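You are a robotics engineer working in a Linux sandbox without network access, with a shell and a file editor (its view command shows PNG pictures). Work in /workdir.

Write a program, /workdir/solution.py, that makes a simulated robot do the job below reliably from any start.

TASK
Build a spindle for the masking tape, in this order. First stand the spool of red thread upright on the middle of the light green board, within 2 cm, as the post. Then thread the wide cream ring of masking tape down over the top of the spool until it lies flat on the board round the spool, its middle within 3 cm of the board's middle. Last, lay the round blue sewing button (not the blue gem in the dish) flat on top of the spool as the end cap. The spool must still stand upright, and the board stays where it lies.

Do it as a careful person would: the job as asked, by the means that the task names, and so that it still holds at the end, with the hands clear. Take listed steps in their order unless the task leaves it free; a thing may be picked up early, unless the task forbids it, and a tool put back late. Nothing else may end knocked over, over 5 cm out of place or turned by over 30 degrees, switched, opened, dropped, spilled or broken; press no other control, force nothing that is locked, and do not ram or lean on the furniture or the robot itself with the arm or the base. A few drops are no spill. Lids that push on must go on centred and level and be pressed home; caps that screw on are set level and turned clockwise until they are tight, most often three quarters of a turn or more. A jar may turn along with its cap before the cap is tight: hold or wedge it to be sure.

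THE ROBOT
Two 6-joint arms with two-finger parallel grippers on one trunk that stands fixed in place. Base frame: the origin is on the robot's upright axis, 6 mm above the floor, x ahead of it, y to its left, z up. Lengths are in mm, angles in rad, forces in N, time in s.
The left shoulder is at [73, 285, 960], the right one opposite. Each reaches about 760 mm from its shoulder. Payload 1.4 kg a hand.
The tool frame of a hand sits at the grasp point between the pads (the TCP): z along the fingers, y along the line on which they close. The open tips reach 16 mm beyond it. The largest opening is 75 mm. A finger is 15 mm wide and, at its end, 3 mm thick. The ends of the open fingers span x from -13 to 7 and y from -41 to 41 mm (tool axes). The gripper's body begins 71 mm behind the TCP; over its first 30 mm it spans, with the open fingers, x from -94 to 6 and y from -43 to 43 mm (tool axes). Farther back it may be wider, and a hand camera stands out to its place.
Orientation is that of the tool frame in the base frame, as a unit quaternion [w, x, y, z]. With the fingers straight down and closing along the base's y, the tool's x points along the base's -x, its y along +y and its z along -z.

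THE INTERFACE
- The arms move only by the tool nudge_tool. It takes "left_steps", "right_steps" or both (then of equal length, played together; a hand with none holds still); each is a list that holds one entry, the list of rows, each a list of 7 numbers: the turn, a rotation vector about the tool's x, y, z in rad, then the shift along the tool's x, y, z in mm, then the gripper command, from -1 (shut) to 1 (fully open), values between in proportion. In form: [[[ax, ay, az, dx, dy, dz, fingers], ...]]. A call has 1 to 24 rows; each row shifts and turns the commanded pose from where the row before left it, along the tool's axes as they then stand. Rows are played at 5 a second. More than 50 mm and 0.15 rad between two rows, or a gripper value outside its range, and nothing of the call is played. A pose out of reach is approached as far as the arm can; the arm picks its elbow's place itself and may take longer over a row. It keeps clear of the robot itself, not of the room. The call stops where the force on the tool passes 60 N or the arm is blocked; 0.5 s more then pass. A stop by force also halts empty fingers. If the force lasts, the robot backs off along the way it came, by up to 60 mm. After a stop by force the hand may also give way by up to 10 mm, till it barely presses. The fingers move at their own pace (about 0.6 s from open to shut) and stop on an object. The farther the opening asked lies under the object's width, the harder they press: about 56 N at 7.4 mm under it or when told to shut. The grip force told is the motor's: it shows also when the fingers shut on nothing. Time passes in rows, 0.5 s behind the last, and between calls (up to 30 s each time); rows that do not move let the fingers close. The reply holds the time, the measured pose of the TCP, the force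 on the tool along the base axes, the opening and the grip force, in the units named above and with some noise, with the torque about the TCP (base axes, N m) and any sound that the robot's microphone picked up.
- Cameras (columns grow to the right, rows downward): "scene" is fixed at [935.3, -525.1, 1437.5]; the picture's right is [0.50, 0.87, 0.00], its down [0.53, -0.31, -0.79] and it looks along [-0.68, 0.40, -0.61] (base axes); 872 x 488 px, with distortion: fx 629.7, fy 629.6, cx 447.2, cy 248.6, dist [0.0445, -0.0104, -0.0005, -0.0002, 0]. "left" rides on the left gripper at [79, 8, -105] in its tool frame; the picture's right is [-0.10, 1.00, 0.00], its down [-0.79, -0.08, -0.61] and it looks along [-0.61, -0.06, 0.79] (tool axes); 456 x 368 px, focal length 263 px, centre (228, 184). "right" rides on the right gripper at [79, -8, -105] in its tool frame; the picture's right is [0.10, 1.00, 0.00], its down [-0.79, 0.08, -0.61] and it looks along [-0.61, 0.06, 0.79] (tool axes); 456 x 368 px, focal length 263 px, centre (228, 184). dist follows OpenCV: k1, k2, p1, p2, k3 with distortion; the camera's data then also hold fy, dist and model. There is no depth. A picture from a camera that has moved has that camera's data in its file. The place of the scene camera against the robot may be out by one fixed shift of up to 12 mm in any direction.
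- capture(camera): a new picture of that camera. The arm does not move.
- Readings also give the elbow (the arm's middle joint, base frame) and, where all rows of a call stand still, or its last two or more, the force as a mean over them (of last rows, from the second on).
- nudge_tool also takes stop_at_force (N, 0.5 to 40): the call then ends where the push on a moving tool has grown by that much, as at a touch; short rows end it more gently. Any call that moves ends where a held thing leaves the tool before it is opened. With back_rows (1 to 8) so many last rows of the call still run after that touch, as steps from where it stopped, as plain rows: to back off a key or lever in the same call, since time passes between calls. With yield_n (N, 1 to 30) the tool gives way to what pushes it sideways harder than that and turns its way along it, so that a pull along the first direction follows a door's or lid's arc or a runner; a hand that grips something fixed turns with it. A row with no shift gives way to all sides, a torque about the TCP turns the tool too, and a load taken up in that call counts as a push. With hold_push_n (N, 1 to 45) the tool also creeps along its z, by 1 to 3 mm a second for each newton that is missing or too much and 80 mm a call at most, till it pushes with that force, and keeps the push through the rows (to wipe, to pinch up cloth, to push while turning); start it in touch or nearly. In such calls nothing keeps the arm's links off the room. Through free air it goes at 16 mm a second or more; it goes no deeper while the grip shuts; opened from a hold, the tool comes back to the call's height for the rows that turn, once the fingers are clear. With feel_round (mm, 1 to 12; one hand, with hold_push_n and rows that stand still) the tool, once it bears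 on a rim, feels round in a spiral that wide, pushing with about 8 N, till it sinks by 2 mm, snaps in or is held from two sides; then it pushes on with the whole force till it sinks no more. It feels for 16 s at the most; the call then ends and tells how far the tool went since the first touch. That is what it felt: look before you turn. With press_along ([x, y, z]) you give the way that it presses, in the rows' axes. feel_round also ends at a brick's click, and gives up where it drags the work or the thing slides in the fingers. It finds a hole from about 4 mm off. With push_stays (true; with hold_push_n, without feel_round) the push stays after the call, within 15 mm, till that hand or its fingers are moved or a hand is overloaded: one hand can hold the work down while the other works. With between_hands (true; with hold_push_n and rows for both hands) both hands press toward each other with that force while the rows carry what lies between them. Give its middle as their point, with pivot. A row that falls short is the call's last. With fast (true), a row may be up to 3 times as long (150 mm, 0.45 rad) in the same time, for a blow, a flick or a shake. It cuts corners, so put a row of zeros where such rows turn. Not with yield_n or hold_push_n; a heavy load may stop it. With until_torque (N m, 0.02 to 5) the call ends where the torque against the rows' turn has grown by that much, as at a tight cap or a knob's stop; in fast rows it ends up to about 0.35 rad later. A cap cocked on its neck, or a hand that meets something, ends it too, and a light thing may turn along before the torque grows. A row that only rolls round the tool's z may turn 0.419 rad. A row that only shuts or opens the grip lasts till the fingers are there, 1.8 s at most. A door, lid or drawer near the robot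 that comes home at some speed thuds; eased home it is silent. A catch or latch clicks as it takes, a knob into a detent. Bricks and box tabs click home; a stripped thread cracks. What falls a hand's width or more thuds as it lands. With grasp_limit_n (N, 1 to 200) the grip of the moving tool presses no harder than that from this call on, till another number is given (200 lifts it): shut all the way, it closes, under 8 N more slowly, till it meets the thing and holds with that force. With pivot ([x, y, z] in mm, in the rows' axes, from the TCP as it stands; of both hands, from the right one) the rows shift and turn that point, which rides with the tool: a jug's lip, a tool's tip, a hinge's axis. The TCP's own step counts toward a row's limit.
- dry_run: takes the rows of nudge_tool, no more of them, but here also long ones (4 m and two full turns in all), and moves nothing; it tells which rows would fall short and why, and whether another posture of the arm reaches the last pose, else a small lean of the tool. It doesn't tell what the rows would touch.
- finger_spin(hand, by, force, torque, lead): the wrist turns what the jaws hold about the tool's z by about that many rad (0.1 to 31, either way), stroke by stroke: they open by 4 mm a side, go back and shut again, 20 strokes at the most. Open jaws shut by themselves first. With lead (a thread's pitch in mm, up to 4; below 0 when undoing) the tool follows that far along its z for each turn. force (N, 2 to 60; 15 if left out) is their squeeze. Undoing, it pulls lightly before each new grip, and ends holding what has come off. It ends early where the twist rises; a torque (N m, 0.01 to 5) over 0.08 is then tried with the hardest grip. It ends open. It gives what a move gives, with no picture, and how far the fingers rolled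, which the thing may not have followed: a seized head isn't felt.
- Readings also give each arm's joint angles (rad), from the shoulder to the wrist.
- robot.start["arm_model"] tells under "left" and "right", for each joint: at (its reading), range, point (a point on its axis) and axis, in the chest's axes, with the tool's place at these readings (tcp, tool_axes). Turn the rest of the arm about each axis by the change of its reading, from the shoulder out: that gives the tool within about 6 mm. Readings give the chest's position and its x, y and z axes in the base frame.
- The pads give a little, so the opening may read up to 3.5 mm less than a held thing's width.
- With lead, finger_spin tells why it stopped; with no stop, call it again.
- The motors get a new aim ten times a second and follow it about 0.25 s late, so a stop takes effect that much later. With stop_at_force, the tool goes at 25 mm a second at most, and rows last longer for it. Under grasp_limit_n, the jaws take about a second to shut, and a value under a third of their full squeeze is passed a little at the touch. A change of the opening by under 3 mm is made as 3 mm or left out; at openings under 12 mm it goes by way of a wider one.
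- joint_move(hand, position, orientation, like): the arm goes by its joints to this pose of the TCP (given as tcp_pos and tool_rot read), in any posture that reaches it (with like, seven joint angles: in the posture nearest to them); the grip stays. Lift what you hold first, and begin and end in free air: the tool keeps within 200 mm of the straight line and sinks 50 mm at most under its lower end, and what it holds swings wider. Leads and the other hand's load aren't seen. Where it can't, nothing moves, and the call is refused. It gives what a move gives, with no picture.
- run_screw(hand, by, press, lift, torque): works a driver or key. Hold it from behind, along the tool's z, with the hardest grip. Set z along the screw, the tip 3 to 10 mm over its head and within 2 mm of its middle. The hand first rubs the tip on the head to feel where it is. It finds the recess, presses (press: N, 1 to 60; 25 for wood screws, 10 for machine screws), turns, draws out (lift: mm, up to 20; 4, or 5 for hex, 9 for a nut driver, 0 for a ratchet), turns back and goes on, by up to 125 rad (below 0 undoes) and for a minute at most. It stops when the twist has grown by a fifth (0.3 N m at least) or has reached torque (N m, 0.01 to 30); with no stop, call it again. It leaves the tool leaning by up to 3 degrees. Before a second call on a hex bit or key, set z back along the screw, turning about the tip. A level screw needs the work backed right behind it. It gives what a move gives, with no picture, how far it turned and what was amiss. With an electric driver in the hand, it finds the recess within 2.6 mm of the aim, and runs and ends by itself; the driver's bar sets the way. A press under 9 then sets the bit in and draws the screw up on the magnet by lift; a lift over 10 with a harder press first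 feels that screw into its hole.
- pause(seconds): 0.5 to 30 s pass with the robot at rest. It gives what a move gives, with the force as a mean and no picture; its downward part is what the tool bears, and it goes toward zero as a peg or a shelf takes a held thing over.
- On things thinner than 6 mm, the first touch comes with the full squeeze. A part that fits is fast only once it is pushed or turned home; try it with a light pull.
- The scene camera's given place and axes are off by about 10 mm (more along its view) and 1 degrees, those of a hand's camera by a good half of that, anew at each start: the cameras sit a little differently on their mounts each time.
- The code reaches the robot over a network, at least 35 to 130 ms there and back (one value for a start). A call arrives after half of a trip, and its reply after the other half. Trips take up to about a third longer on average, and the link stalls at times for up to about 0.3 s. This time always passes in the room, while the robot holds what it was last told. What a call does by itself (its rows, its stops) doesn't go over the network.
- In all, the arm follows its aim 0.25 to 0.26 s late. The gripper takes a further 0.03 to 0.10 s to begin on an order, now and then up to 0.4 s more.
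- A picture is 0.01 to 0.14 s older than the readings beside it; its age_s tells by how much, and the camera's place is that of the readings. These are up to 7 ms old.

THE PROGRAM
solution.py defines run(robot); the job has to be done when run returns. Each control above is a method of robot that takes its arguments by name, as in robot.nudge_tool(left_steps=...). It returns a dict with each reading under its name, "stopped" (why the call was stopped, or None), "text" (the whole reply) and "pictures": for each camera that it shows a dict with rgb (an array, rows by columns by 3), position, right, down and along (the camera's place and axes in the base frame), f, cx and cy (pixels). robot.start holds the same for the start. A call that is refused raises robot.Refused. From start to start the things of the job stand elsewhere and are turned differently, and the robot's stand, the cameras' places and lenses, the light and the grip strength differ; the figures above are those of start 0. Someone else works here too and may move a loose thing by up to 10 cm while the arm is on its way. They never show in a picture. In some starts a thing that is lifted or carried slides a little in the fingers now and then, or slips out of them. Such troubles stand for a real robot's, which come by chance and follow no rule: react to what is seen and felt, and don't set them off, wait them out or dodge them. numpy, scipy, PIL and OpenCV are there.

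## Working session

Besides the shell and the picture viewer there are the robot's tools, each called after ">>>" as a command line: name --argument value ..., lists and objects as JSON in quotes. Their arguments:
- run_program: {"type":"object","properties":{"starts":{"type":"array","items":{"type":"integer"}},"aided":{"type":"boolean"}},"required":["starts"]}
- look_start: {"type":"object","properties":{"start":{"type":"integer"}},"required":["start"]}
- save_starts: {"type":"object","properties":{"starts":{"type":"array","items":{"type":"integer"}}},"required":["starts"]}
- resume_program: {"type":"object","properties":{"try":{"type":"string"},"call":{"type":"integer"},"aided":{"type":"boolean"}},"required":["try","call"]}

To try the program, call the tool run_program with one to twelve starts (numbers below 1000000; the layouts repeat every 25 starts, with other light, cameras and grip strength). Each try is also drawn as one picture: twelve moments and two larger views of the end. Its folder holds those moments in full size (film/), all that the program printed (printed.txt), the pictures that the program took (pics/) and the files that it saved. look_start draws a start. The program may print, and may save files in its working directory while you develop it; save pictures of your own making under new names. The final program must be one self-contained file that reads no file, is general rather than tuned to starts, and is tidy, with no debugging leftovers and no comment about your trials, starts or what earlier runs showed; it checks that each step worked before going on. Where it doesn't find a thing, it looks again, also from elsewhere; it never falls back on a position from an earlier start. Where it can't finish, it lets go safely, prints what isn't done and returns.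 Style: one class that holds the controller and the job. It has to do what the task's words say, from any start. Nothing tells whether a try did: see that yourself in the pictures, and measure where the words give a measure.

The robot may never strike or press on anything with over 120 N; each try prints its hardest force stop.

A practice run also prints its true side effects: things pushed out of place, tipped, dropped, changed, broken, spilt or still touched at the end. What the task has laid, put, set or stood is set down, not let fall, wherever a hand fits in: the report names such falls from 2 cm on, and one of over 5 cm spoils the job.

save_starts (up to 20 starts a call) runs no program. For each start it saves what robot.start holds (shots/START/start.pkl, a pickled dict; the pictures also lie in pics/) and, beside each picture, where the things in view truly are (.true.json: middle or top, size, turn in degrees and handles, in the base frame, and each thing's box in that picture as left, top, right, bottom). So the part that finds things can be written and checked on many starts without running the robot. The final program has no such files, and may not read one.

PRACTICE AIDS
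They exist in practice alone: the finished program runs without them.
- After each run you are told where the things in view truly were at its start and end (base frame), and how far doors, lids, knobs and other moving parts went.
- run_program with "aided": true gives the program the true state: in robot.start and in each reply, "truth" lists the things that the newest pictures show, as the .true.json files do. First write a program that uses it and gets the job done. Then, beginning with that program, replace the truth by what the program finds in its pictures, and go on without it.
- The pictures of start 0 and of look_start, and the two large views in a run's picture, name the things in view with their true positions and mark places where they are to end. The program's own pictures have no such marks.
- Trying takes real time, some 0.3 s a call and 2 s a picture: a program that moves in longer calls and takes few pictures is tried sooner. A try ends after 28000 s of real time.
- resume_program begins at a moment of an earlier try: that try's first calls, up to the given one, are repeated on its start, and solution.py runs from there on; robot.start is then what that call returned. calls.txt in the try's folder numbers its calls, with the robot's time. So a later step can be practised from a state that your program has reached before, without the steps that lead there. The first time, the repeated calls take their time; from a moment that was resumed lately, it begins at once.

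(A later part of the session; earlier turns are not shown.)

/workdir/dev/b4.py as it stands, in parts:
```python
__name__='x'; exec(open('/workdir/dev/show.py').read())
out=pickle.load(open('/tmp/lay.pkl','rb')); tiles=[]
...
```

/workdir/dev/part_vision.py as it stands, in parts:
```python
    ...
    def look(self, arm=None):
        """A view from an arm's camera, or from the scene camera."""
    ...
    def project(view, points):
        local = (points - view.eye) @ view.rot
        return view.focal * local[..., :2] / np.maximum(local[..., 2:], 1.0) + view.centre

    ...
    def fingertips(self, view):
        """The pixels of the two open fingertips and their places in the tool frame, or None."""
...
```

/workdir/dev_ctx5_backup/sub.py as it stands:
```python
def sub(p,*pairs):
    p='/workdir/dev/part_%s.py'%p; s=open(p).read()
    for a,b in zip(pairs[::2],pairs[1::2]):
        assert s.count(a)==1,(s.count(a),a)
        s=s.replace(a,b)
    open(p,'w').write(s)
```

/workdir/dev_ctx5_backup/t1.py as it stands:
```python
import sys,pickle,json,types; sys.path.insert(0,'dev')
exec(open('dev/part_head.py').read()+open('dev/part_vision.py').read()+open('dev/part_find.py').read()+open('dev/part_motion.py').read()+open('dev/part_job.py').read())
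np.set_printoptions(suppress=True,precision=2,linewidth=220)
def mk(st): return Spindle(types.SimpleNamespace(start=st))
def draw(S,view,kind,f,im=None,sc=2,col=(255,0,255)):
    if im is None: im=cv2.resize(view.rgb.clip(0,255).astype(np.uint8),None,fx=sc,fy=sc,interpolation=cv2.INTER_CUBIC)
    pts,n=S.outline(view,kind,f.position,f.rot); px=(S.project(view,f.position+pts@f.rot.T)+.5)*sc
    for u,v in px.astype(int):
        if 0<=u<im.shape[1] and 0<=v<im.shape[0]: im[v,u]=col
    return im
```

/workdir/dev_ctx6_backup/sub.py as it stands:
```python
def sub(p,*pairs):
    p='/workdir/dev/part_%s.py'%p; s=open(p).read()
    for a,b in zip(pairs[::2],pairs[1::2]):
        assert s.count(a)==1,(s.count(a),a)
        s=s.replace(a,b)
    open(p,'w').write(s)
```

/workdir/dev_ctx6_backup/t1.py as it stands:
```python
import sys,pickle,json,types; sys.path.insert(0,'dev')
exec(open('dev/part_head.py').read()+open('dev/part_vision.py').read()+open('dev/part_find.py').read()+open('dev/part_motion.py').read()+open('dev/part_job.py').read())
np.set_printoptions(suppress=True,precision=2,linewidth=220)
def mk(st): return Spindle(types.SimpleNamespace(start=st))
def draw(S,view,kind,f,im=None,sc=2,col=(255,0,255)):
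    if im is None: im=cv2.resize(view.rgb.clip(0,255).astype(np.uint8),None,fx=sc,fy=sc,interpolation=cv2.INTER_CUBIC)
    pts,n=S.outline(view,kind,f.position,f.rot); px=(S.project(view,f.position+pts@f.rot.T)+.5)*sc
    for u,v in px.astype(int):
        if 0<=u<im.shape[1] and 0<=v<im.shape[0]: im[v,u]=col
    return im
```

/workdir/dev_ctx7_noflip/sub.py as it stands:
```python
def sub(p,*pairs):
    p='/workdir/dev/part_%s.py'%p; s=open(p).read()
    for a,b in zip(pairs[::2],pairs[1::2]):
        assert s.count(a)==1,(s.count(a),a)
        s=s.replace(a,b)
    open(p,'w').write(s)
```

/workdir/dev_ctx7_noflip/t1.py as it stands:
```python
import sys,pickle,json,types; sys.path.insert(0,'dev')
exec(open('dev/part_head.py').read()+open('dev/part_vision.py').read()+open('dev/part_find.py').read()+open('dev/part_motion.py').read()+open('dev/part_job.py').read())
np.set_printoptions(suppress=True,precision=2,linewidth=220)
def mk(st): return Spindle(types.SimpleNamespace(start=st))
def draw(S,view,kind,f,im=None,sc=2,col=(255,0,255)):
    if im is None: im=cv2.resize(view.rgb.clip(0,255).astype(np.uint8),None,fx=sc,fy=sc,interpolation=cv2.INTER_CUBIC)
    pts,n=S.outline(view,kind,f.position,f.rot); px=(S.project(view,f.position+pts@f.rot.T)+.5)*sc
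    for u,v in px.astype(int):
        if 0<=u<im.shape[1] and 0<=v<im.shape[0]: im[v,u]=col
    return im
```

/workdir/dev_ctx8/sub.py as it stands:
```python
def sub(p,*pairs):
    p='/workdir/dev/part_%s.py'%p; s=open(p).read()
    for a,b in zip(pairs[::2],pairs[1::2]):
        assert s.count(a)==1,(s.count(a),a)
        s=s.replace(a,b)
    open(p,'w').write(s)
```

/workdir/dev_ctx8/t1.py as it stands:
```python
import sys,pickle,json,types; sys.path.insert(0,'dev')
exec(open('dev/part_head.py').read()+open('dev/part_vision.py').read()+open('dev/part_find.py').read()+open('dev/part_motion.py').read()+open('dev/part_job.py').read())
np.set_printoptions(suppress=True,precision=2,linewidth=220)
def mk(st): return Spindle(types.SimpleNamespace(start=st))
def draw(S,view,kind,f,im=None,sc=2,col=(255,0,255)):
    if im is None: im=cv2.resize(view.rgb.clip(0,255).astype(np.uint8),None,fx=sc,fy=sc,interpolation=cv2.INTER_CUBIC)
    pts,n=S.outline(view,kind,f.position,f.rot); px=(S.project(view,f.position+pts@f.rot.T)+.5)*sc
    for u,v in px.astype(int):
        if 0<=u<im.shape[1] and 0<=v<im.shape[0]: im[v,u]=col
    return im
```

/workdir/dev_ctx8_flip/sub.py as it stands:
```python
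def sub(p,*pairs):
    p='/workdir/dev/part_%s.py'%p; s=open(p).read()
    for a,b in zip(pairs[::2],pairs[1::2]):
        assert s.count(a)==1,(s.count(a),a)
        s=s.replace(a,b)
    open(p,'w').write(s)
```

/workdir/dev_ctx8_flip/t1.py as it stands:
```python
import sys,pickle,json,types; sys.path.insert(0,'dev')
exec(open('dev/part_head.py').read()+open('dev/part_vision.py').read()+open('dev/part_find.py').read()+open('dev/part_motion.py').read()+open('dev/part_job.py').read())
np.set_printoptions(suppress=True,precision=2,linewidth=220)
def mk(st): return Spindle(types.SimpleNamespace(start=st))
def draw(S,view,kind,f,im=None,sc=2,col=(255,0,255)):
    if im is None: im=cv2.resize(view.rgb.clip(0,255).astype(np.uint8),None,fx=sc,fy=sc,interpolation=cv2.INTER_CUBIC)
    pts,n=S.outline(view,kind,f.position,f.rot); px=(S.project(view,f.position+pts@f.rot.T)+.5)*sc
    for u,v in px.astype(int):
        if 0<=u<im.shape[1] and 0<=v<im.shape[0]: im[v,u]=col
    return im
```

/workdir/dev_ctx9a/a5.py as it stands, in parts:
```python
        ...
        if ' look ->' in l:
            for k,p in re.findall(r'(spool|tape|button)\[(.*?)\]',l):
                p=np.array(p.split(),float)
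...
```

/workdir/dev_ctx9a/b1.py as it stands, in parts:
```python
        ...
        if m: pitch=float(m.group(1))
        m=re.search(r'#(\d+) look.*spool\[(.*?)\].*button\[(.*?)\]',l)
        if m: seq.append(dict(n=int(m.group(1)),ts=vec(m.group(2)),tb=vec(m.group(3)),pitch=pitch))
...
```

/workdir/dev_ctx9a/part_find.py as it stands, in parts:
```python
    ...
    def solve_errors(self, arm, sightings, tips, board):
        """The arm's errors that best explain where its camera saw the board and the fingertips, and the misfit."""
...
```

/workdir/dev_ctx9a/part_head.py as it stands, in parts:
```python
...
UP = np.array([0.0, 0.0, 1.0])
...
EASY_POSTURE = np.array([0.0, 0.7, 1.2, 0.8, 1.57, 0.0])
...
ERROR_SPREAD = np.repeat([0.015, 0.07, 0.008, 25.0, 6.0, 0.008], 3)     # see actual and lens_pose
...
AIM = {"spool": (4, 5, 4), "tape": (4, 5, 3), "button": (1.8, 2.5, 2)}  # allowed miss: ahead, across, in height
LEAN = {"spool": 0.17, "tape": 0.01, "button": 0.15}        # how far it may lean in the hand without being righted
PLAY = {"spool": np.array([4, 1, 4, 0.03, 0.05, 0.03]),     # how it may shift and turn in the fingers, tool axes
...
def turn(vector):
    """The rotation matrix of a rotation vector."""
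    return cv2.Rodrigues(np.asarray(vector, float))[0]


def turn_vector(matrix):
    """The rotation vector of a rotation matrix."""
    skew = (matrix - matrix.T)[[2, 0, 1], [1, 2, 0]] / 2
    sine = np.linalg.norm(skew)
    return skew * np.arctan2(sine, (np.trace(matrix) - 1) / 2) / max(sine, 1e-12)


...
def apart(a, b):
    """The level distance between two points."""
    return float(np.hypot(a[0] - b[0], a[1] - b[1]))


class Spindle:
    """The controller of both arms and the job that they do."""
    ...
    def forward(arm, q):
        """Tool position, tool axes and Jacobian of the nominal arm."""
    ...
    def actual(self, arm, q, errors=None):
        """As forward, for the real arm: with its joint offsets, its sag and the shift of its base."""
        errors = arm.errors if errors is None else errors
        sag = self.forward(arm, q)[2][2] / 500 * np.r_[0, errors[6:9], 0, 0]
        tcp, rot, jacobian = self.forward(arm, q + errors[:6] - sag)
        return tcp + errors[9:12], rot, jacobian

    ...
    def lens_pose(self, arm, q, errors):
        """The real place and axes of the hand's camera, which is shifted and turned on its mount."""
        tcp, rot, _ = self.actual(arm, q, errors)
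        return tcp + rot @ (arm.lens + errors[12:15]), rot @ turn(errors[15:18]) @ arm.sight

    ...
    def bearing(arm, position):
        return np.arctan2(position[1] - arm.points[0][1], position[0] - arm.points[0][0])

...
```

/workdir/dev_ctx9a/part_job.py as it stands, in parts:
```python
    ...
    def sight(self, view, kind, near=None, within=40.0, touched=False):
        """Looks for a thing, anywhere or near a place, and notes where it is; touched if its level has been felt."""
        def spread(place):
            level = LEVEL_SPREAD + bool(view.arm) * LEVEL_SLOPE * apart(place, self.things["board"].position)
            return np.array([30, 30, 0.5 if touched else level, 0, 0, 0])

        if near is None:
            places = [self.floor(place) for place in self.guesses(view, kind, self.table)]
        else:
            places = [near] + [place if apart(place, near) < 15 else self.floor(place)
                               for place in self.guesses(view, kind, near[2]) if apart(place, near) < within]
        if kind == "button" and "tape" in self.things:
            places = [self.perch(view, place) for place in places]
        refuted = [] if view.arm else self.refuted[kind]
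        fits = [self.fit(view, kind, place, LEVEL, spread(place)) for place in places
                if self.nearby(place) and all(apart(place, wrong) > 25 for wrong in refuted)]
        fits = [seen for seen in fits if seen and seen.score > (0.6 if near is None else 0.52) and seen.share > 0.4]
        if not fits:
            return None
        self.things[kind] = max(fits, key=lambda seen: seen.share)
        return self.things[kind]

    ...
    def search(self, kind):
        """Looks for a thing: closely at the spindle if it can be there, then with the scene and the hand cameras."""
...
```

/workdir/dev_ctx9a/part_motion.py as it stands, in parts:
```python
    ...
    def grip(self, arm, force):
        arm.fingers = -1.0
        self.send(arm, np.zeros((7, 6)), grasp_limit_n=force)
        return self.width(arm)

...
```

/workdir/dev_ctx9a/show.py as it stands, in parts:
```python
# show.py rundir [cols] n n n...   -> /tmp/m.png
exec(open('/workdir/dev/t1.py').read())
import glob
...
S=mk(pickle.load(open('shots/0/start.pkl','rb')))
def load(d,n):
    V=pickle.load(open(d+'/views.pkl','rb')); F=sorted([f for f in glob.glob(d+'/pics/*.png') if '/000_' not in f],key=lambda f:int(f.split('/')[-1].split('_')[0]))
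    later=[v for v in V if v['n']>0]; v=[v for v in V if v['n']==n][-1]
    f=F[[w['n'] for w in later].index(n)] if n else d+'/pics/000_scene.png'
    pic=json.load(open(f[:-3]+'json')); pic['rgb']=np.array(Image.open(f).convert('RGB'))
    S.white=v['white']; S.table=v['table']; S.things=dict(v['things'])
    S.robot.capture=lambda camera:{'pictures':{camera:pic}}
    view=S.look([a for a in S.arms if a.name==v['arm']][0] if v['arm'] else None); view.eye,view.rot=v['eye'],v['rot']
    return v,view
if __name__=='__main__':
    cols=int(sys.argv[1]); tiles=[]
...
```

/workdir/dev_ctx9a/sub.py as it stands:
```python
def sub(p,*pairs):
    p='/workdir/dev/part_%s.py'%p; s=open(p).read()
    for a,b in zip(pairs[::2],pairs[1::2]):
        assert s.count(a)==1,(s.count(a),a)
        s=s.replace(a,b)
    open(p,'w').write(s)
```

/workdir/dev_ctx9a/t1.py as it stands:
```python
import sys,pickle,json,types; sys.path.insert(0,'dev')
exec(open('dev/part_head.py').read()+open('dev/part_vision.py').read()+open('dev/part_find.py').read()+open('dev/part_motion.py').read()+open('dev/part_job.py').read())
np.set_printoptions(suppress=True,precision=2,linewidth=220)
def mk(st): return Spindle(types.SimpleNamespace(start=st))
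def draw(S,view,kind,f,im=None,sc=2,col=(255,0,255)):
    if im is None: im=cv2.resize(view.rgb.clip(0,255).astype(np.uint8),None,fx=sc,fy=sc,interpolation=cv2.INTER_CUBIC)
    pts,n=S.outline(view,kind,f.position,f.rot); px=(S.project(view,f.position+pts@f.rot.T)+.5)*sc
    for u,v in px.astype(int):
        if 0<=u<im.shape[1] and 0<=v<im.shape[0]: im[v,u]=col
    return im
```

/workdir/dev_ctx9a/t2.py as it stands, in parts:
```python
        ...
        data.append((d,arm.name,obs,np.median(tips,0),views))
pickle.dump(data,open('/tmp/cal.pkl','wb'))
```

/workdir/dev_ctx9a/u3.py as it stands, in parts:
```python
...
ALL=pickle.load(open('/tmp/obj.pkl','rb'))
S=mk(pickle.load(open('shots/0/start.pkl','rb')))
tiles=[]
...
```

View /tmp/m.png

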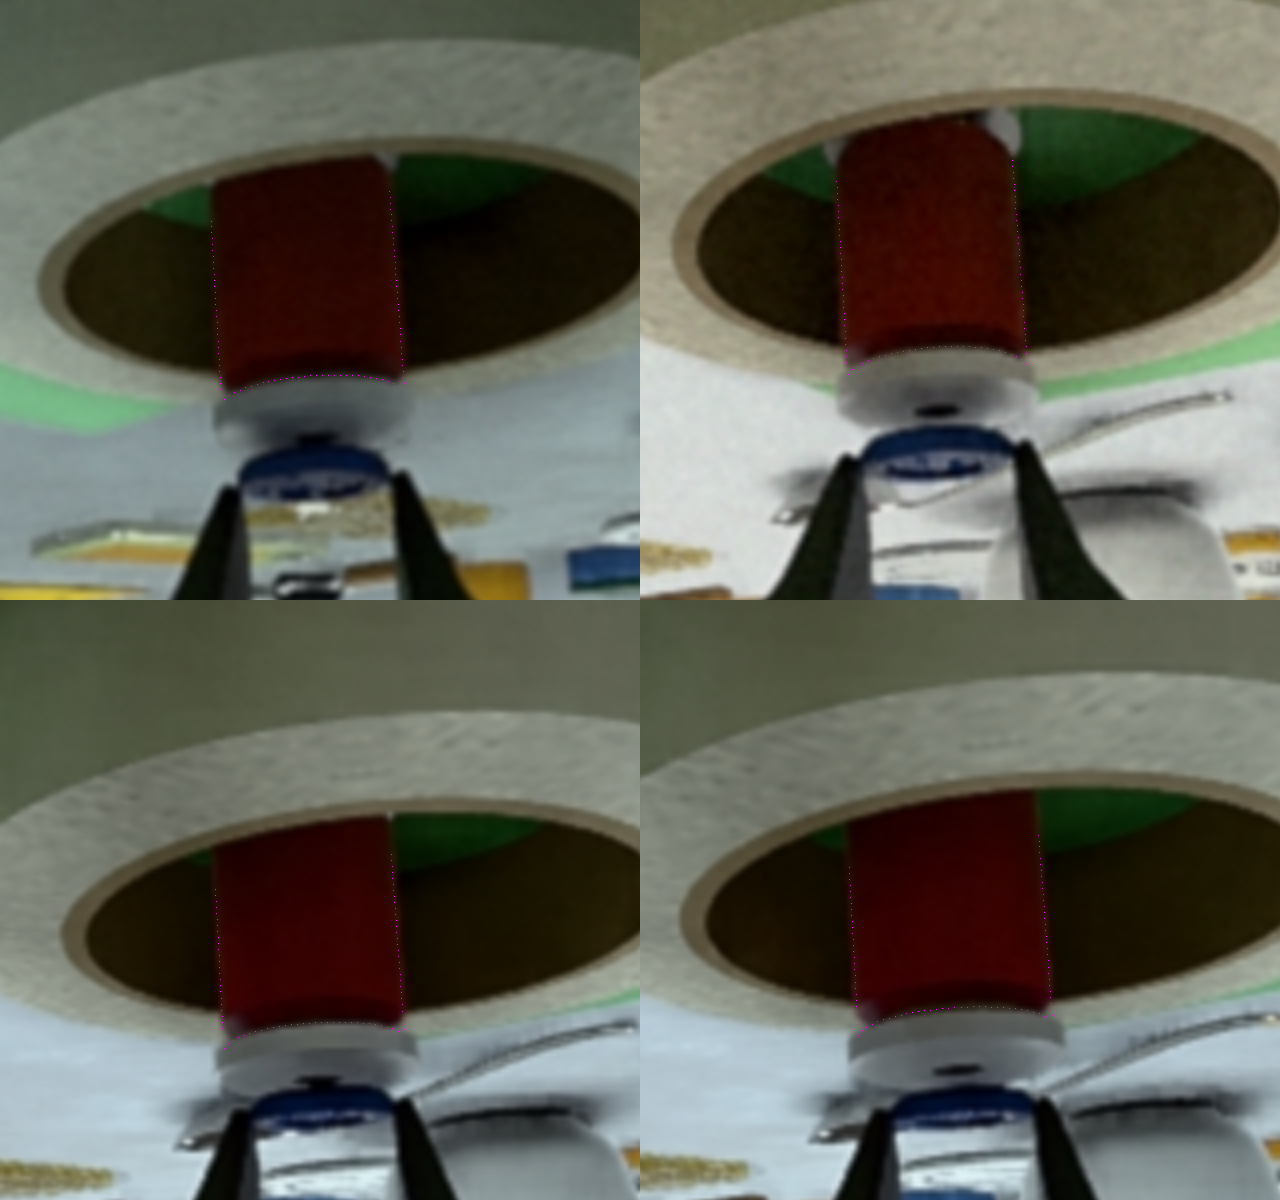

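```bash
cd /workdir && python - <<'EOF'
exec(open('dev/sub.py').read())
sub('job','''        fits = [seen for seen in fits if seen and seen.score > (0.6 if near is None else 0.52) and seen.share > 0.4]
''','''        score, share = (0.6, 0.4) if near is None else (0.52, 0.4 if within > 20 else 0.25)
        fits = [seen for seen in fits if seen and seen.score > score and seen.share > share]
''')
sub('head','''"tape": 0.01, "button": 0.15}''','''"tape": 0.01, "button": 0.38}''')
EOF
cat > dev/b5.py <<'EOF'
import re,glob,numpy as np,os,pickle,json
np.set_printoptions(suppress=True,precision=2,linewidth=200)
vec=lambda s:np.array([float(x) for x in s.split()])
rows=[];G=[]
for d in sorted(glob.glob('runs/0[234]*_start*')):
    if not os.path.exists(d+'/trace.txt'): continue
    T=open(d+'/trace.txt',errors='ignore').read()
    try:
        rel=vec(re.search(r'#1 look.*?spool\[(.*?)\]',T).group(1))
    except: continue
    cal={}
    arm=None
    for l in T.split('\n'):
        m=re.search(r'calibrate\((\w+)\)',l)
        if m: arm=m.group(1)
        m=re.search(r'solve_errors -> (\[.*?\]) misfit',l)
        if m: cal[arm]=np.array(eval(m.group(1)))
    if len(cal)==2: rows.append(np.r_[cal['right'],cal['left']])
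R=np.array(rows); print(len(R))
D=R[:,:15]-R[:,15:]
print('std each',R[:,:15].std(0)); print('std diff',D.std(0))
for k in (9,10,11): print(k,np.array([np.corrcoef(D[:,k],D[:,j])[0,1] for j in range(15)]))
X=np.c_[D[:,[3,4,5,12,13,14]],np.ones(len(D))]
for k in (9,10,11):
    c=np.linalg.lstsq(X,D[:,k],rcond=None)[0]; print(k,c,(D[:,k]-X@c).std())
EOF
python dev/b5.py; grep -a -E "solve_errors.*n 5|sight\(view[0-9]+, spool.*140|grip\(right, 22" runs/042_start{15,22,40,47,65,69,72}/trace.txt | cut -c10-190
```

```text
108
std each [ 0.8   0.94  1.17  2.51  1.26  2.47  0.97  0.8   0.61 20.04 16.56 14.33  5.6   3.33  6.33]
std diff [ 1.27  0.85  1.34  2.53  1.98  3.98  0.81  0.95  0.75 11.71  6.11  3.2   7.21  4.91  8.27]
9 [ 0.66  0.38 -0.33  0.82 -0.23  0.06  0.1   0.35 -0.29  1.    0.04  0.04  0.05  0.13  0.13]
10 [ 0.02  0.13  0.01  0.06 -0.11  0.26 -0.11  0.02 -0.23  0.04  1.    0.15  0.12 -0.04 -0.17]
11 [ 0.24  0.22  0.15 -0.2  -0.05  0.17  0.09  0.01 -0.2   0.04  0.15  1.    0.18 -0.08 -0.06]
9 [ 3.7  -0.53 -0.13  0.17  0.08  0.08 -1.42] 6.5481273174758
10 [ 0.06 -0.67  0.42 -0.04 -0.05 -0.16  0.67] 5.696666048125535
11 [-0.33 -0.19  0.16  0.09 -0.02  0.03 -1.34] 2.988362918579243
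start15/trace.txt:    #14 solve_errors -> [0.3, 0.0, 0.2, 1.5, 0.3, 0.1, 0.0, 0.1, 0.0, 11.7, -23.5, 5.6, 5.0, -1.1, 1.4] misfit 1.6 n 5 tips 4 
start15/trace.txt:    #17 sight(view17, spool, [739.6 -59.5 793.7], 140, False) -> <[731.6 -66.9 795.3] tilt 0.0 s0.93/0.93> 
start15/trace.txt:    #19 sight(view19, spool, [731.6 -66.9 795.3], 140, False) -> <[736.1 -64.6 793.6] tilt 0.0 s0.90/0.90> 
start15/trace.txt:    #22 sight(view22, spool, [736.1 -64.6 793.6], 140, False) -> <[740.6 -62.9 793.6] tilt 0.0 s0.88/0.88> 
start15/trace.txt:    #24 sight(view24, spool, [740.6 -62.9 793.6], 140, False) -> <[741.0 -62.8 793.0] tilt 0.0 s0.89/0.89> 
start15/trace.txt:    #25 grip(right, 22.00) -> 26.90 
start15/trace.txt:    #89 solve_errors -> [-0.3, 0.0, 0.0, 1.2, 0.7, 1.9, 0.0, 0.0, 0.0, 5.6, -22.6, 6.8, 0.7, 3.7, 3.7] misfit 1.0 n 5 tips 5 
start22/trace.txt:    #14 solve_errors -> [-0.1, -0.0, -0.5, 6.3, 0.3, 2.8, 0.2, -0.0, 0.1, 27.4, -25.0, 2.4, -8.3, -1.6, 7.2] misfit 8.2 n 5 tips 5 
start22/trace.txt:    #17 sight(view17, spool, [756.1 -137.5 792.4], 140, False) -> <[756.0 -145.3 794.1] tilt 0.0 s0.90/0.90> 
start22/trace.txt:    #19 sight(view19, spool, [756.0 -145.3 794.1], 140, False) -> <[759.7 -145.2 792.2] tilt 0.0 s0.92/0.92> 
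start22/trace.txt:    #22 sight(view22, spool, [759.7 -145.2 792.2], 140, False) -> <[770.8 -143.9 793.5] tilt 0.0 s0.88/0.88> 
start22/trace.txt:    #24 sight(view24, spool, [770.8 -143.9 793.5], 140, False) -> <[774.4 -143.8 795.2] tilt 0.0 s0.89/0.89> 
start22/trace.txt:    #25 grip(right, 22.00) -> 26.70 
start22/trace.txt:    #130 solve_errors -> [0.5, 0.1, 0.1, 1.7, 2.9, -1.8, 0.1, 0.0, 0.0, 16.7, -28.5, 7.8, 0.4, 0.9, -2.6] misfit 1.3 n 5 tips 5 
start40/trace.txt:    #14 solve_errors -> [-0.8, 0.3, 0.1, 1.4, 0.4, 1.0, 0.1, 0.1, 0.0, 31.6, 7.3, -9.7, -7.3, 2.6, 2.4] misfit 2.5 n 5 tips 4 
start40/trace.txt:    #17 sight(view17, spool, [754.8 -42.3 777.9], 140, False) -> <[755.4 -50.9 779.7] tilt 0.0 s0.95/0.95> 
start40/trace.txt:    #19 sight(view19, spool, [755.4 -50.9 779.7], 140, False) -> <[756.8 -49.2 777.5] tilt 0.0 s0.91/0.91> 
start40/trace.txt:    #23 sight(view23, spool, [756.8 -49.2 777.5], 140, False) -> <[764.3 -42.1 776.9] tilt 0.0 s0.89/0.85> 
start40/trace.txt:    #25 sight(view25, spool, [764.3 -42.1 776.9], 140, False) -> <[764.0 -40.7 776.3] tilt 0.0 s0.89/0.86> 
start40/trace.txt:    #26 grip(right, 22.00) -> 27.00 
start40/trace.txt:    #93 solve_errors -> [0.5, 0.3, 0.2, 1.5, 0.3, -0.1, 0.0, 0.1, 0.0, 41.7, 5.1, -6.8, 4.2, -2.2, -4.9] misfit 1.9 n 5 tips 5 
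start47/trace.txt:    #14 solve_errors -> [-0.2, 0.1, -0.5, 6.5, 0.4, 3.0, 0.2, -0.1, 0.0, 22.1, -10.4, 16.8, 3.0, -0.1, 0.4] misfit 5.4 n 5 tips 5 
start47/trace.txt:    #17 sight(view17, spool, [752.6 -125.1 805.7], 140, False) -> <[748.4 -132.9 807.9] tilt 0.0 s0.94/0.94> 
start47/trace.txt:    #19 sight(view19, spool, [748.4 -132.9 807.9], 140, False) -> <[749.8 -132.4 804.8] tilt 0.0 s0.94/0.94> 
start47/trace.txt:    #22 sight(view22, spool, [749.8 -132.4 804.8], 140, False) -> <[763.5 -130.3 805.4] tilt 0.0 s0.90/0.90> 
start47/trace.txt:    #24 sight(view24, spool, [763.5 -130.3 805.4], 140, False) -> <[767.2 -131.5 806.1] tilt 0.0 s0.90/0.90> 
start47/trace.txt:    #25 grip(right, 22.00) -> 26.80 
start47/trace.txt:    #88 solve_errors -> [0.7, -0.2, 0.0, 2.0, 2.8, -2.0, -0.0, 0.0, 0.0, 12.9, -15.5, 18.4, 2.3, -2.1, -5.4] misfit 1.6 n 5 tips 5 
start65/trace.txt:    #14 solve_errors -> [-0.2, 0.1, 0.1, 1.6, 0.4, 0.3, 0.0, 0.1, 0.1, 2.3, -6.4, 7.5, 3.9, -4.0, -8.5] misfit 1.6 n 5 tips 4 
start65/trace.txt:    #17 sight(view17, spool, [732.1 -51.8 795.8], 140, False) -> <[725.5 -56.5 799.3] tilt 0.0 s0.94/0.94> 
start65/trace.txt:    #19 sight(view19, spool, [725.5 -56.5 799.3], 140, False) -> <[729.5 -52.6 796.3] tilt 0.0 s0.88/0.88> 
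start65/trace.txt:    #22 sight(view22, spool, [729.5 -52.6 796.3], 140, False) -> <[733.5 -49.7 794.8] tilt 0.0 s0.89/0.85> 
start65/trace.txt:    #24 sight(view24, spool, [733.5 -49.7 794.8], 140, False) -> <[732.1 -47.6 795.2] tilt 0.0 s0.86/0.83> 
start65/trace.txt:    #25 grip(right, 22.00) -> 26.90 
start65/trace.txt:    #86 solve_errors -> [0.0, 0.1, 0.1, 1.5, 0.5, 1.2, 0.0, 0.0, 0.0, 3.6, -6.8, 9.2, 1.3, 1.4, -2.2] misfit 0.7 n 5 tips 5 
start69/trace.txt:    #14 solve_errors -> [0.4, -0.3, 0.2, -2.4, 2.4, 2.2, -0.2, 0.1, 0.1, 6.4, 5.1, 7.4, 2.9, 3.2, -5.4] misfit 2.8 n 5 tips 5 
start69/trace.txt:    #17 sight(view17, spool, [794.8 -221.7 791.9], 140, False) -> <[789.5 -228.4 797.0] tilt 0.0 s0.93/0.93> 
start69/trace.txt:    #19 sight(view19, spool, [789.5 -228.4 797.0], 140, False) -> <[795.3 -227.4 796.6] tilt 0.0 s0.92/0.92> 
start69/trace.txt:    #23 sight(view23, spool, [795.3 -227.4 796.6], 140, False) -> <[798.6 -219.4 801.1] tilt 0.0 s0.91/0.91> 
start69/trace.txt:    #28 sight(view28, spool, [798.6 -219.4 801.1], 140, False) -> <[797.2 -215.4 803.4] tilt 0.0 s0.91/0.91> 
start69/trace.txt:    #29 grip(right, 22.00) -> 26.90 
start69/trace.txt:    #100 solve_errors -> [-0.3, 0.2, 0.1, 1.9, 1.7, 0.5, 0.1, -0.0, -0.0, 21.3, -5.1, 7.5, -7.0, 2.7, 7.7] misfit 2.0 n 5 tips 4 
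start72/trace.txt:    #14 solve_errors -> [0.9, 0.2, -0.7, 6.8, 0.1, 2.6, 0.3, -0.2, -0.0, 19.9, -28.9, 2.0, 2.2, 3.2, -4.0] misfit 8.0 n 5 tips 5 
start72/trace.txt:    #17 sight(view17, spool, [749.5 -135.5 790.4], 140, False) -> <[743.6 -137.4 792.3] tilt 0.0 s0.94/0.94> 
start72/trace.txt:    #19 sight(view19, spool, [743.6 -137.4 792.3], 140, False) -> <[745.9 -136.6 788.5] tilt 0.0 s0.84/0.84> 
start72/trace.txt:    #26 sight(view26, spool, [745.9 -136.6 788.5], 140, False) -> <[757.6 -135.5 790.3] tilt 0.0 s0.89/0.89> 
start72/trace.txt:    #28 sight(view28, spool, [757.6 -135.5 790.3], 140, False) -> <[762.1 -137.2 790.5] tilt 0.0 s0.89/0.89> 
start72/trace.txt:    #29 grip(right, 22.00) -> 26.90 
start72/trace.txt:    #98 solve_errors -> [0.1, 0.2, -0.0, 1.7, 2.7, -1.2, 0.2, -0.0, 0.0, -1.2, -26.6, 6.1, 12.2, -1.0, -8.0] misfit 2.3 n 5 tips 5 
```

```bash
cd /workdir && cat > dev/b6.py <<'EOF'
__name__='x'; exec(open('/workdir/dev/show.py').read())
import re,os
vec=lambda s:np.array([float(x) for x in s.split()])
data=[]
for d in sorted(glob.glob('runs/0[234]*_start*')):
    if not os.path.exists(d+'/views.pkl') or not os.path.exists(d+'/pics'): continue
    L=open(d+'/trace.txt',errors='ignore').read().split('\n'); V={v['n']:v for v in pickle.load(open(d+'/views.pkl','rb'))}
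    cal={}; truth={}; grips=[]; n=None
    for l in L:
        m=re.search(r'calibrate\((\w+)\)',l)
        if m: arm=m.group(1)
        m=re.search(r'#(\d+) solve_errors.* n (\d)',l)
        if m:
            if m.group(2)=='1': cal[arm]=[]
            cal[arm].append(int(m.group(1)))
        m=re.search(r'#(\d+) look',l)
        if m: n=int(m.group(1)); truth[n]={k:vec(x) for k,x in re.findall(r'(spool|tape|button)\[(.*?)\]',l)}
        m=re.search(r'sight\(view(\d+), (\w+), .*, 140, \w+\) -> <\[(.*?)\]',l)
        if m: last=(int(m.group(1)),m.group(2),vec(m.group(3)))
        if ' grip(' in l: grips.append(last)
    for name,ns in cal.items():
        arm=[a for a in S.arms if a.name==name][0]; sightings=[]; tips=[]
        try:
            for n in ns:
                v,view=load(d,n); view.joints=v['joints']
                S.tool=lambda a,v=v:v['tool']; S.width=lambda a:74.9
                tips+=filter(None,[S.fingertips(view)])
                sightings.append((SimpleNamespace(joints=v['joints'],eye=v['eye'],rot=v['rot'],focal=view.focal,centre=view.centre),v['fits'][0][1]))
        except Exception as e: print(d,repr(e)); continue
        tests=[(k,V[n]['joints'],V[n]['eye'],V[n]['rot'],p,truth[n][k]) for n,k,p in grips if V[n]['arm']==name and k in truth[n]]
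        data.append(dict(d=d,arm=name,sightings=sightings,tips=tips,board=V[ns[0]]['things']['board'],tests=tests))
pickle.dump(data,open('/tmp/cal.pkl','wb')); print(len(data))
EOF
time python dev/b6.py
```

```text
Traceback (most recent call last):
  File "/workdir/dev/b6.py", line 20, in <module>
    if ' grip(' in l: grips.append(last)
                                   ^^^^
NameError: name 'last' is not defined. Did you mean: 'list'?

real	0m0.494s
user	0m0.623s
sys	0m0.055s
```

```bash
cd /workdir && sed -i 's/, \.\*, 140, \\w+\\) -> </, .*140.*\\) -> </' dev/b6.py && grep -n "140" dev/b6.py && time python dev/b6.py
```

```text
18:        m=re.search(r'sight\(view(\d+), (\w+), .*140.*\) -> <\[(.*?)\]',l)
245
real	0m54.830s
user	0m52.354s
sys	0m1.374s
```

```bash
cd /workdir && python - <<'EOF'
s=open('dev/b6.py').read()
s=s.replace("data.append(dict(d=d,","v=V[ns[0]]; R=v['tool'][1]\n        data.append(dict(lens=R.T@(v['eye']-v['tool'][0])-v['errors'][12:15],sight=turn(v['errors'][15:18]).T@R.T@v['rot'],d=d,")
open('dev/b6.py','w').write(s)
EOF
python dev/b6.py; cat > dev/b7.py <<'EOF'
exec(open('/workdir/dev/t1.py').read())
S=mk(pickle.load(open('shots/0/start.pkl','rb'))); data=pickle.load(open('/tmp/cal.pkl','rb'))
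def solve(self,arm,sightings,tips,board,SP,tipw):
    slack = np.diag(np.repeat([3.0, 0.008], 3) ** 2)
    weights = [np.linalg.cholesky(np.linalg.inv(seen.covariance + slack)).T for _, seen in sightings]
    def misses(scaled):
        errors, rows = scaled * SP, [scaled]
        for (view, seen), weight in zip(sightings, weights):
            eye, rot = self.lens_pose(arm, view.joints, errors)
            change = rot @ view.rot.T
            rows.append(weight @ np.r_[eye + change @ (seen.position - view.eye) - board.position, turn_vector(change @ seen.rot @ board.rot.T)])
        if tipw:
            q=tipw[1] if tipw[1] is not None else view.joints
            rows.append((self.actual(arm,q,errors)[0]-errors[9:12]-self.forward(arm,q)[0])/tipw[0])
        mount = SimpleNamespace(eye=arm.lens + errors[12:15], rot=turn(errors[15:18]) @ arm.sight, focal=view.focal, centre=view.centre)
        if tips:
            pixels, points = (np.median(each, 0) for each in zip(*tips))
            rows.append((self.project(mount, points) - pixels).ravel() / 0.25)
        return np.concatenate(rows)
    result = least_squares(misses, np.zeros(18), method="lm")
    return result.x * SP, 2 * result.cost / len(sightings)
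def trial(name,SP,tipw,sub=data):
    E=[];M=[];B={}
    for c in sub:
        arm=[a for a in S.arms if a.name==c['arm']][0]; arm.lens,arm.sight=c['lens'],c['sight']
        e,m=solve(S,arm,c['sightings'],c['tips'],c['board'],SP,tipw); M.append(m); B.setdefault(c['d'],[]).append(e[9:12])
        for k,q,eye0,rot0,p,t in c['tests']:
            eye,rot=S.lens_pose(arm,q,e); err=(eye+rot@rot0.T@(p-eye0)-t)@turn(UP*S.bearing(arm,t))
            E.append(np.r_[apart(t,arm.points[0]),err])
    E=np.array(E); E=E[abs(E[:,1:]).max(1)<35]; D=np.array([b[0]-b[1] for b in B.values() if len(b)==2])
    print(name,'misfit %.2f max %.1f'%(np.mean(M),max(M)),'basediff',D.std(0),*['| %d-%d n%d rms %s'%(lo,hi,((E[:,0]>lo)&(E[:,0]<hi)).sum(),np.sqrt((E[(E[:,0]>lo)&(E[:,0]<hi),1:]**2).mean(0))) for lo,hi in ((0,520),(520,640),(640,800))],flush=True)
if __name__=='__main__':
    sub=data[-130:]
    def sp(a,b): s=ERROR_SPREAD.copy(); s[0]=a; s[1:3]=b; return s
    trial('now',ERROR_SPREAD,None,sub)
    trial('wide',sp(.03,.05),None,sub)
    trial('wide+tip5',sp(.03,.05),(5,None),sub)
    trial('wide+easy5',sp(.03,.05),(5,EASY_POSTURE),sub)
EOF
time python dev/b7.py
```

```text
245
now misfit 2.11 max 8.2 basediff [10.84  3.73  2.14] | 0-520 n250 rms [3.42 2.2  1.07] | 520-640 n158 rms [4.02 3.14 1.7 ] | 640-800 n59 rms [4.9  2.73 2.78]
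wide misfit 2.01 max 8.0 basediff [11.59  4.62  2.96] | 0-520 n250 rms [4.27 2.4  1.16] | 520-640 n158 rms [4.72 3.33 1.71] | 640-800 n59 rms [5.87 3.24 2.88]
wide+tip5 misfit 2.92 max 12.9 basediff [8.09 3.16 2.88] | 0-520 n250 rms [2.66 2.75 1.18] | 520-640 n158 rms [3.36 3.47 1.81] | 640-800 n59 rms [4.27 3.3  2.84]
wide+easy5 misfit 2.81 max 11.2 basediff [7.85 3.39 2.67] | 0-520 n250 rms [2.4  2.78 1.18] | 520-640 n158 rms [3.35 3.56 1.86] | 640-800 n59 rms [4.21 3.46 2.79]
real	1m9.577s
user	1m9.393s
sys	0m0.051s
```

```bash
cd /workdir && cat > dev/b8.py <<'EOF'
__name__='x'; exec(open('/workdir/dev/b7.py').read())
sub=data[-130:]
def mkactual(share):
    def actual(self, arm, q, errors=None):
        errors = arm.errors if errors is None else errors
        sag = self.forward(arm, q)[2][2] / 500 * np.r_[0, errors[6:9], 0, 0]
        tcp, rot, jacobian = self.forward(arm, q + errors[:6] - sag)
        return tcp + errors[9:12]-jacobian[:3,3:]@(np.array(share)*errors[3:6]), rot, jacobian
    return actual
for share in ([1,1,1],[1,0,0],[.5,0,0]):
    Spindle.actual=mkactual(share); trial(str(share),ERROR_SPREAD,None,sub)
Spindle.actual=mkactual([0,0,0])
for k in (.02,.05):
    s=ERROR_SPREAD.copy(); s[8]=k; trial('wristsag %g'%k,s,None,sub)
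s=ERROR_SPREAD.copy(); s[6:9]=.025; trial('sag',s,None,sub)
EOF
time python dev/b8.py
```

```text
[1, 1, 1] misfit 2.59 max 14.5 basediff [5.12 8.76 3.08] | 0-520 n250 rms [2.93 5.12 1.55] | 520-640 n158 rms [4.31 6.25 2.29] | 640-800 n59 rms [4.75 4.73 4.32]
[1, 0, 0] misfit 2.54 max 14.0 basediff [5.36 8.65 3.1 ] | 0-520 n250 rms [3.46 5.17 1.56] | 520-640 n158 rms [4.3  5.93 2.23] | 640-800 n59 rms [4.73 4.67 4.34]
[0.5, 0, 0] misfit 2.25 max 10.6 basediff [7.72 5.54 3.25] | 0-520 n250 rms [3.26 3.54 1.21] | 520-640 n158 rms [4.05 4.4  1.88] | 640-800 n59 rms [4.75 3.56 3.51]
wristsag 0.02 misfit 2.11 max 8.2 basediff [10.84  3.73  2.14] | 0-520 n250 rms [3.41 2.21 1.07] | 520-640 n158 rms [4.02 3.14 1.7 ] | 640-800 n59 rms [4.96 2.72 2.7 ]
wristsag 0.05 misfit 2.09 max 8.1 basediff [10.86  3.73  2.15] | 0-520 n250 rms [3.38 2.21 1.08] | 520-640 n158 rms [4.02 3.12 1.69] | 640-800 n59 rms [5.12 2.72 2.5 ]
sag misfit 2.05 max 8.0 basediff [10.72  3.78  2.33] | 0-520 n250 rms [3.55 2.27 1.16] | 520-640 n158 rms [4.29 3.19 1.78] | 640-800 n59 rms [5.09 2.8  3.23]
real	1m34.873s
user	1m34.623s
sys	0m0.069s
```

```bash
cd /workdir && for s in 40 69 47; do awk '/stand_spool/{f=1} f{print} /inspect/{if(f)exit}' runs/042_start$s/trace.txt | grep -a -v settle | sed 's/ tape\[.*//' | cut -c1-170; grep -a -m1 "plan(spool" runs/042_start$s/trace.txt; done
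```

```text
  #28 t37 stand_spool(right)
    #29 travel(right, [573.2 102.4 853.0], R(p60.0), clearance=16, pace=18) -> None calls 1 err [-2.0 -1.3 -4.9]
      #30 look -> view30 spool[576.2 100.7 809.4] t1
      #30 fit spool -> <[582.8 111.0 810.3] tilt 6.2 s0.87/0.76> 
    #30 check_held(right) -> view30 tool [24.8 0.4 32.2] world <[582.8 111.0 810.3] tilt 6.2> w 27.0
      #30 fit board -> <[575.2 109.4 778.9] tilt 0.6 s0.87/0.25> 
    #30 true_up(view30) -> True 
    #33 move(right, [566.3 96.8 829.5], R(p60.0), tolerance=4, pace=8.00) -> None calls 3 err [0.3 1.1 3.7]
      #34 look -> view34 spool[570.2 99.7 796.4] t1
      #34 fit spool -> <[579.6 109.1 796.1] tilt 8.8 s0.87/0.76> 
    #34 check_held(right) -> view34 tool [23.9 0.7 33.2] world <[579.6 109.1 796.1] tilt 8.8> w 27.0
      #36 move(right, [565.1 96.3 818.2], R(p60.4), pace=4) -> None calls 1 err [-0.377 -0.319 -0.453]
    #39 lower(right, 819.21) -> None calls 4 at [567.9 97.0 818.5] F [-2.0, -0.8, -0.2] lag [0.002 -0.000 -0.004 0.001 -0.001 -0.001]
      #41 move(right, [537.5 73.3 849.3], R(p61.6)) -> None calls 1 err [1.056 1.105 0.431]
  #41 t55 inspect(right, (spool))
  #1 plan(spool, [754.8 -42.3 777.9], [578.2 106.7 781.9]) -> (right, 1.15, 0) 
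  #31 t41 stand_spool(right)
    #32 travel(right, [600.3 -43.5 864.7], R(p64.0), clearance=16, pace=18) -> None calls 1 err [-1.8 -0.6 -6.8]
      #33 look -> view33 spool[603.7 -44.8 817.4] t1
      #33 fit spool -> <[613.0 -37.1 819.5] tilt 2.9 s0.88/0.76> 
    #33 check_held(right) -> view33 tool [27.0 0.2 31.7] world <[613.0 -37.1 819.5] tilt 2.9> w 26.9
      #33 fit board -> <[610.1 -37.6 794.6] tilt 0.4 s1.00/0.27> 
    #33 true_up(view33) -> True 
    #35 move(right, [593.8 -47.1 844.1], R(p64.0), tolerance=4, pace=8.00) -> None calls 2 err [-0.634 -0.885 -0.081]
      #36 look -> view36 spool[599.7 -45.8 807.4] t1
      #36 fit spool -> <[607.9 -41.0 805.5] tilt 4.6 s0.87/0.78> 
    #36 check_held(right) -> view36 tool [27.5 0.2 31.5] world <[607.9 -41.0 805.5] tilt 4.6> w 26.9
      #37 move(right, [593.1 -48.0 833.5], R(p64.2), pace=4) -> None calls 1 err [1.029 0.487 -0.053]
    #40 lower(right, 834.46) -> None calls 4 at [595.5 -47.3 832.9] F [-2.6, -1.9, -1.4] lag [-0.000 0.002 -0.002 -0.004 -0.002 -0.002]
      #42 move(right, [558.6 -64.4 859.9], R(p65.2)) -> None calls 1 err [0.717 0.365 -0.866]
  #42 t57 inspect(right, (spool))
  #1 plan(spool, [794.8 -221.7 791.9], [608.7 -39.8 795.9]) -> (right, 1.15, 0) 
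  #27 t38 stand_spool(right)
    #28 travel(right, [610.1 92.3 874.8], R(p58.0), clearance=16, pace=18) -> None calls 1 err [-2.159 -1.452 -2.234]
      #29 look -> view29 spool[621.3 91.6 840.2] t1
      #29 fit spool -> <[623.9 102.6 840.7] tilt 3.1 s0.96/0.77> 
    #29 check_held(right) -> view29 tool [16.4 0.4 33.8] world <[623.9 102.6 840.7] tilt 3.1> w 26.8
      #29 fit board -> <[610.4 104.1 806.1] tilt 0.2 s0.93/0.23> 
    #29 true_up(view29) -> True 
    #30 move(right, [603.3 86.8 851.5], R(p58.0), tolerance=4, pace=8.00) -> None calls 1 err [2.234 -0.048 1.308]
      #31 look -> view31 spool[609.3 93.6 820.2] t1
      #31 fit spool -> <[622.8 99.7 821.2] tilt 4.2 s0.91/0.74> 
    #31 check_held(right) -> view31 tool [15.4 0.5 35.1] world <[622.8 99.7 821.2] tilt 4.2> w 26.8
      #33 move(right, [602.2 85.3 840.4], R(p57.7), pace=4) -> None calls 1 err [0.3 0.9 7.2]
    #36 lower(right, 841.35) -> None calls 4 at [604.0 87.4 849.6] F [-4.5, -3.7, 1.2] lag [0.002 0.003 0.001 -0.010 0.003 -0.001]
      #38 move(right, [573.1 65.6 881.5], R(p59.2)) -> None calls 1 err [3.6 -0.2 -0.2]
  #38 t54 inspect(right, (spool))
  #1 plan(spool, [752.6 -125.1 805.7], [619.3 98.6 809.7]) -> (right, 1.08, 0) 
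```

```bash
cd /workdir && cat > dev/b9.py <<'EOF'
import re,glob,numpy as np,os,pickle,sys
vec=lambda s:np.array([float(x) for x in s.split()])
rows={'spool':[],'tape':[],'button':[]}
for d in sorted(glob.glob(sys.argv[1])):
    if not os.path.exists(d+'/views.pkl'): continue
    V={v['n']:v for v in pickle.load(open(d+'/views.pkl','rb'))}
    for l in open(d+'/trace.txt',errors='ignore'):
        m=re.search(r'#(\d+) look',l)
        if m: n=int(m.group(1)); truth={k:vec(x) for k,x in re.findall(r'(spool|tape|button)\[(.*?)\]',l)}
        m=re.match(r'\s*#\d+ t\d+ (\w+)',l)
        if m: sect=m.group(1)
        m=re.search(r'#(\d+) lower\(\w+, ([\d.]+)\) -> None calls (\d+) at \[(.*?)\]',l)
        if m and sect in('stand_spool','thread_tape'):
            k=V[n]['held'].kind
            if k not in truth: continue
            z=vec(m.group(4))[2]; gap=truth[k][2]-V[n]['table']-3.5-(V[n]['tool'][0][2]-z)
            rows[k].append((round(gap,1),round(z-float(m.group(2)),1),int(m.group(3)),round(np.degrees(V[n]['held'].pitch)),d[5:],m.group(1)))
for k in ('spool','tape'):
    r=sorted(rows[k]); print(k,len(r),np.percentile([x[0] for x in r],[0,10,50,90,97,100]).round(1)); [print('  ',*x) for x in r[-8:]]
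EOF
python dev/b9.py 'runs/0[234]*_start*'
```

```text
spool 126 [-1.7 -0.4  0.8  2.2  3.2  7.7]
   2.8 3.9 4 20 026_start500013 35
   3.0 4.3 4 4 032_start4000 33
   3.1 4.0 5 38 033_start4028 46
   3.2 2.4 4 18 029_start3010 37
   3.4 5.4 4 4 031_start4000 33
   4.8 6.3 4 32 026_start500034 35
   5.6 8.2 4 4 028_start2000 42
   7.7 8.2 4 58 042_start47 36
tape 126 [-1.9  0.2  1.2  2.7  3.3  4.2]
   3.0 2.5 4 40 033_start4028 79
   3.0 3.3 4 20 034_start5010 66
   3.2 2.0 5 20 035_start5033 80
   3.3 1.0 4 22 028_start2013 62
   3.3 2.1 4 36 026_start500034 125
   3.8 4.0 4 14 028_start2004 76
   3.9 6.8 5 52 031_start4006 86
   4.2 3.6 4 40 042_start19 354
```

```bash
cd /workdir && python dev/show.py 2 runs/042_start40 25 30 && python -c "
from PIL import Image
im=Image.open('/tmp/m.png'); print(im.size)"
```

```text
(1824, 736)
```

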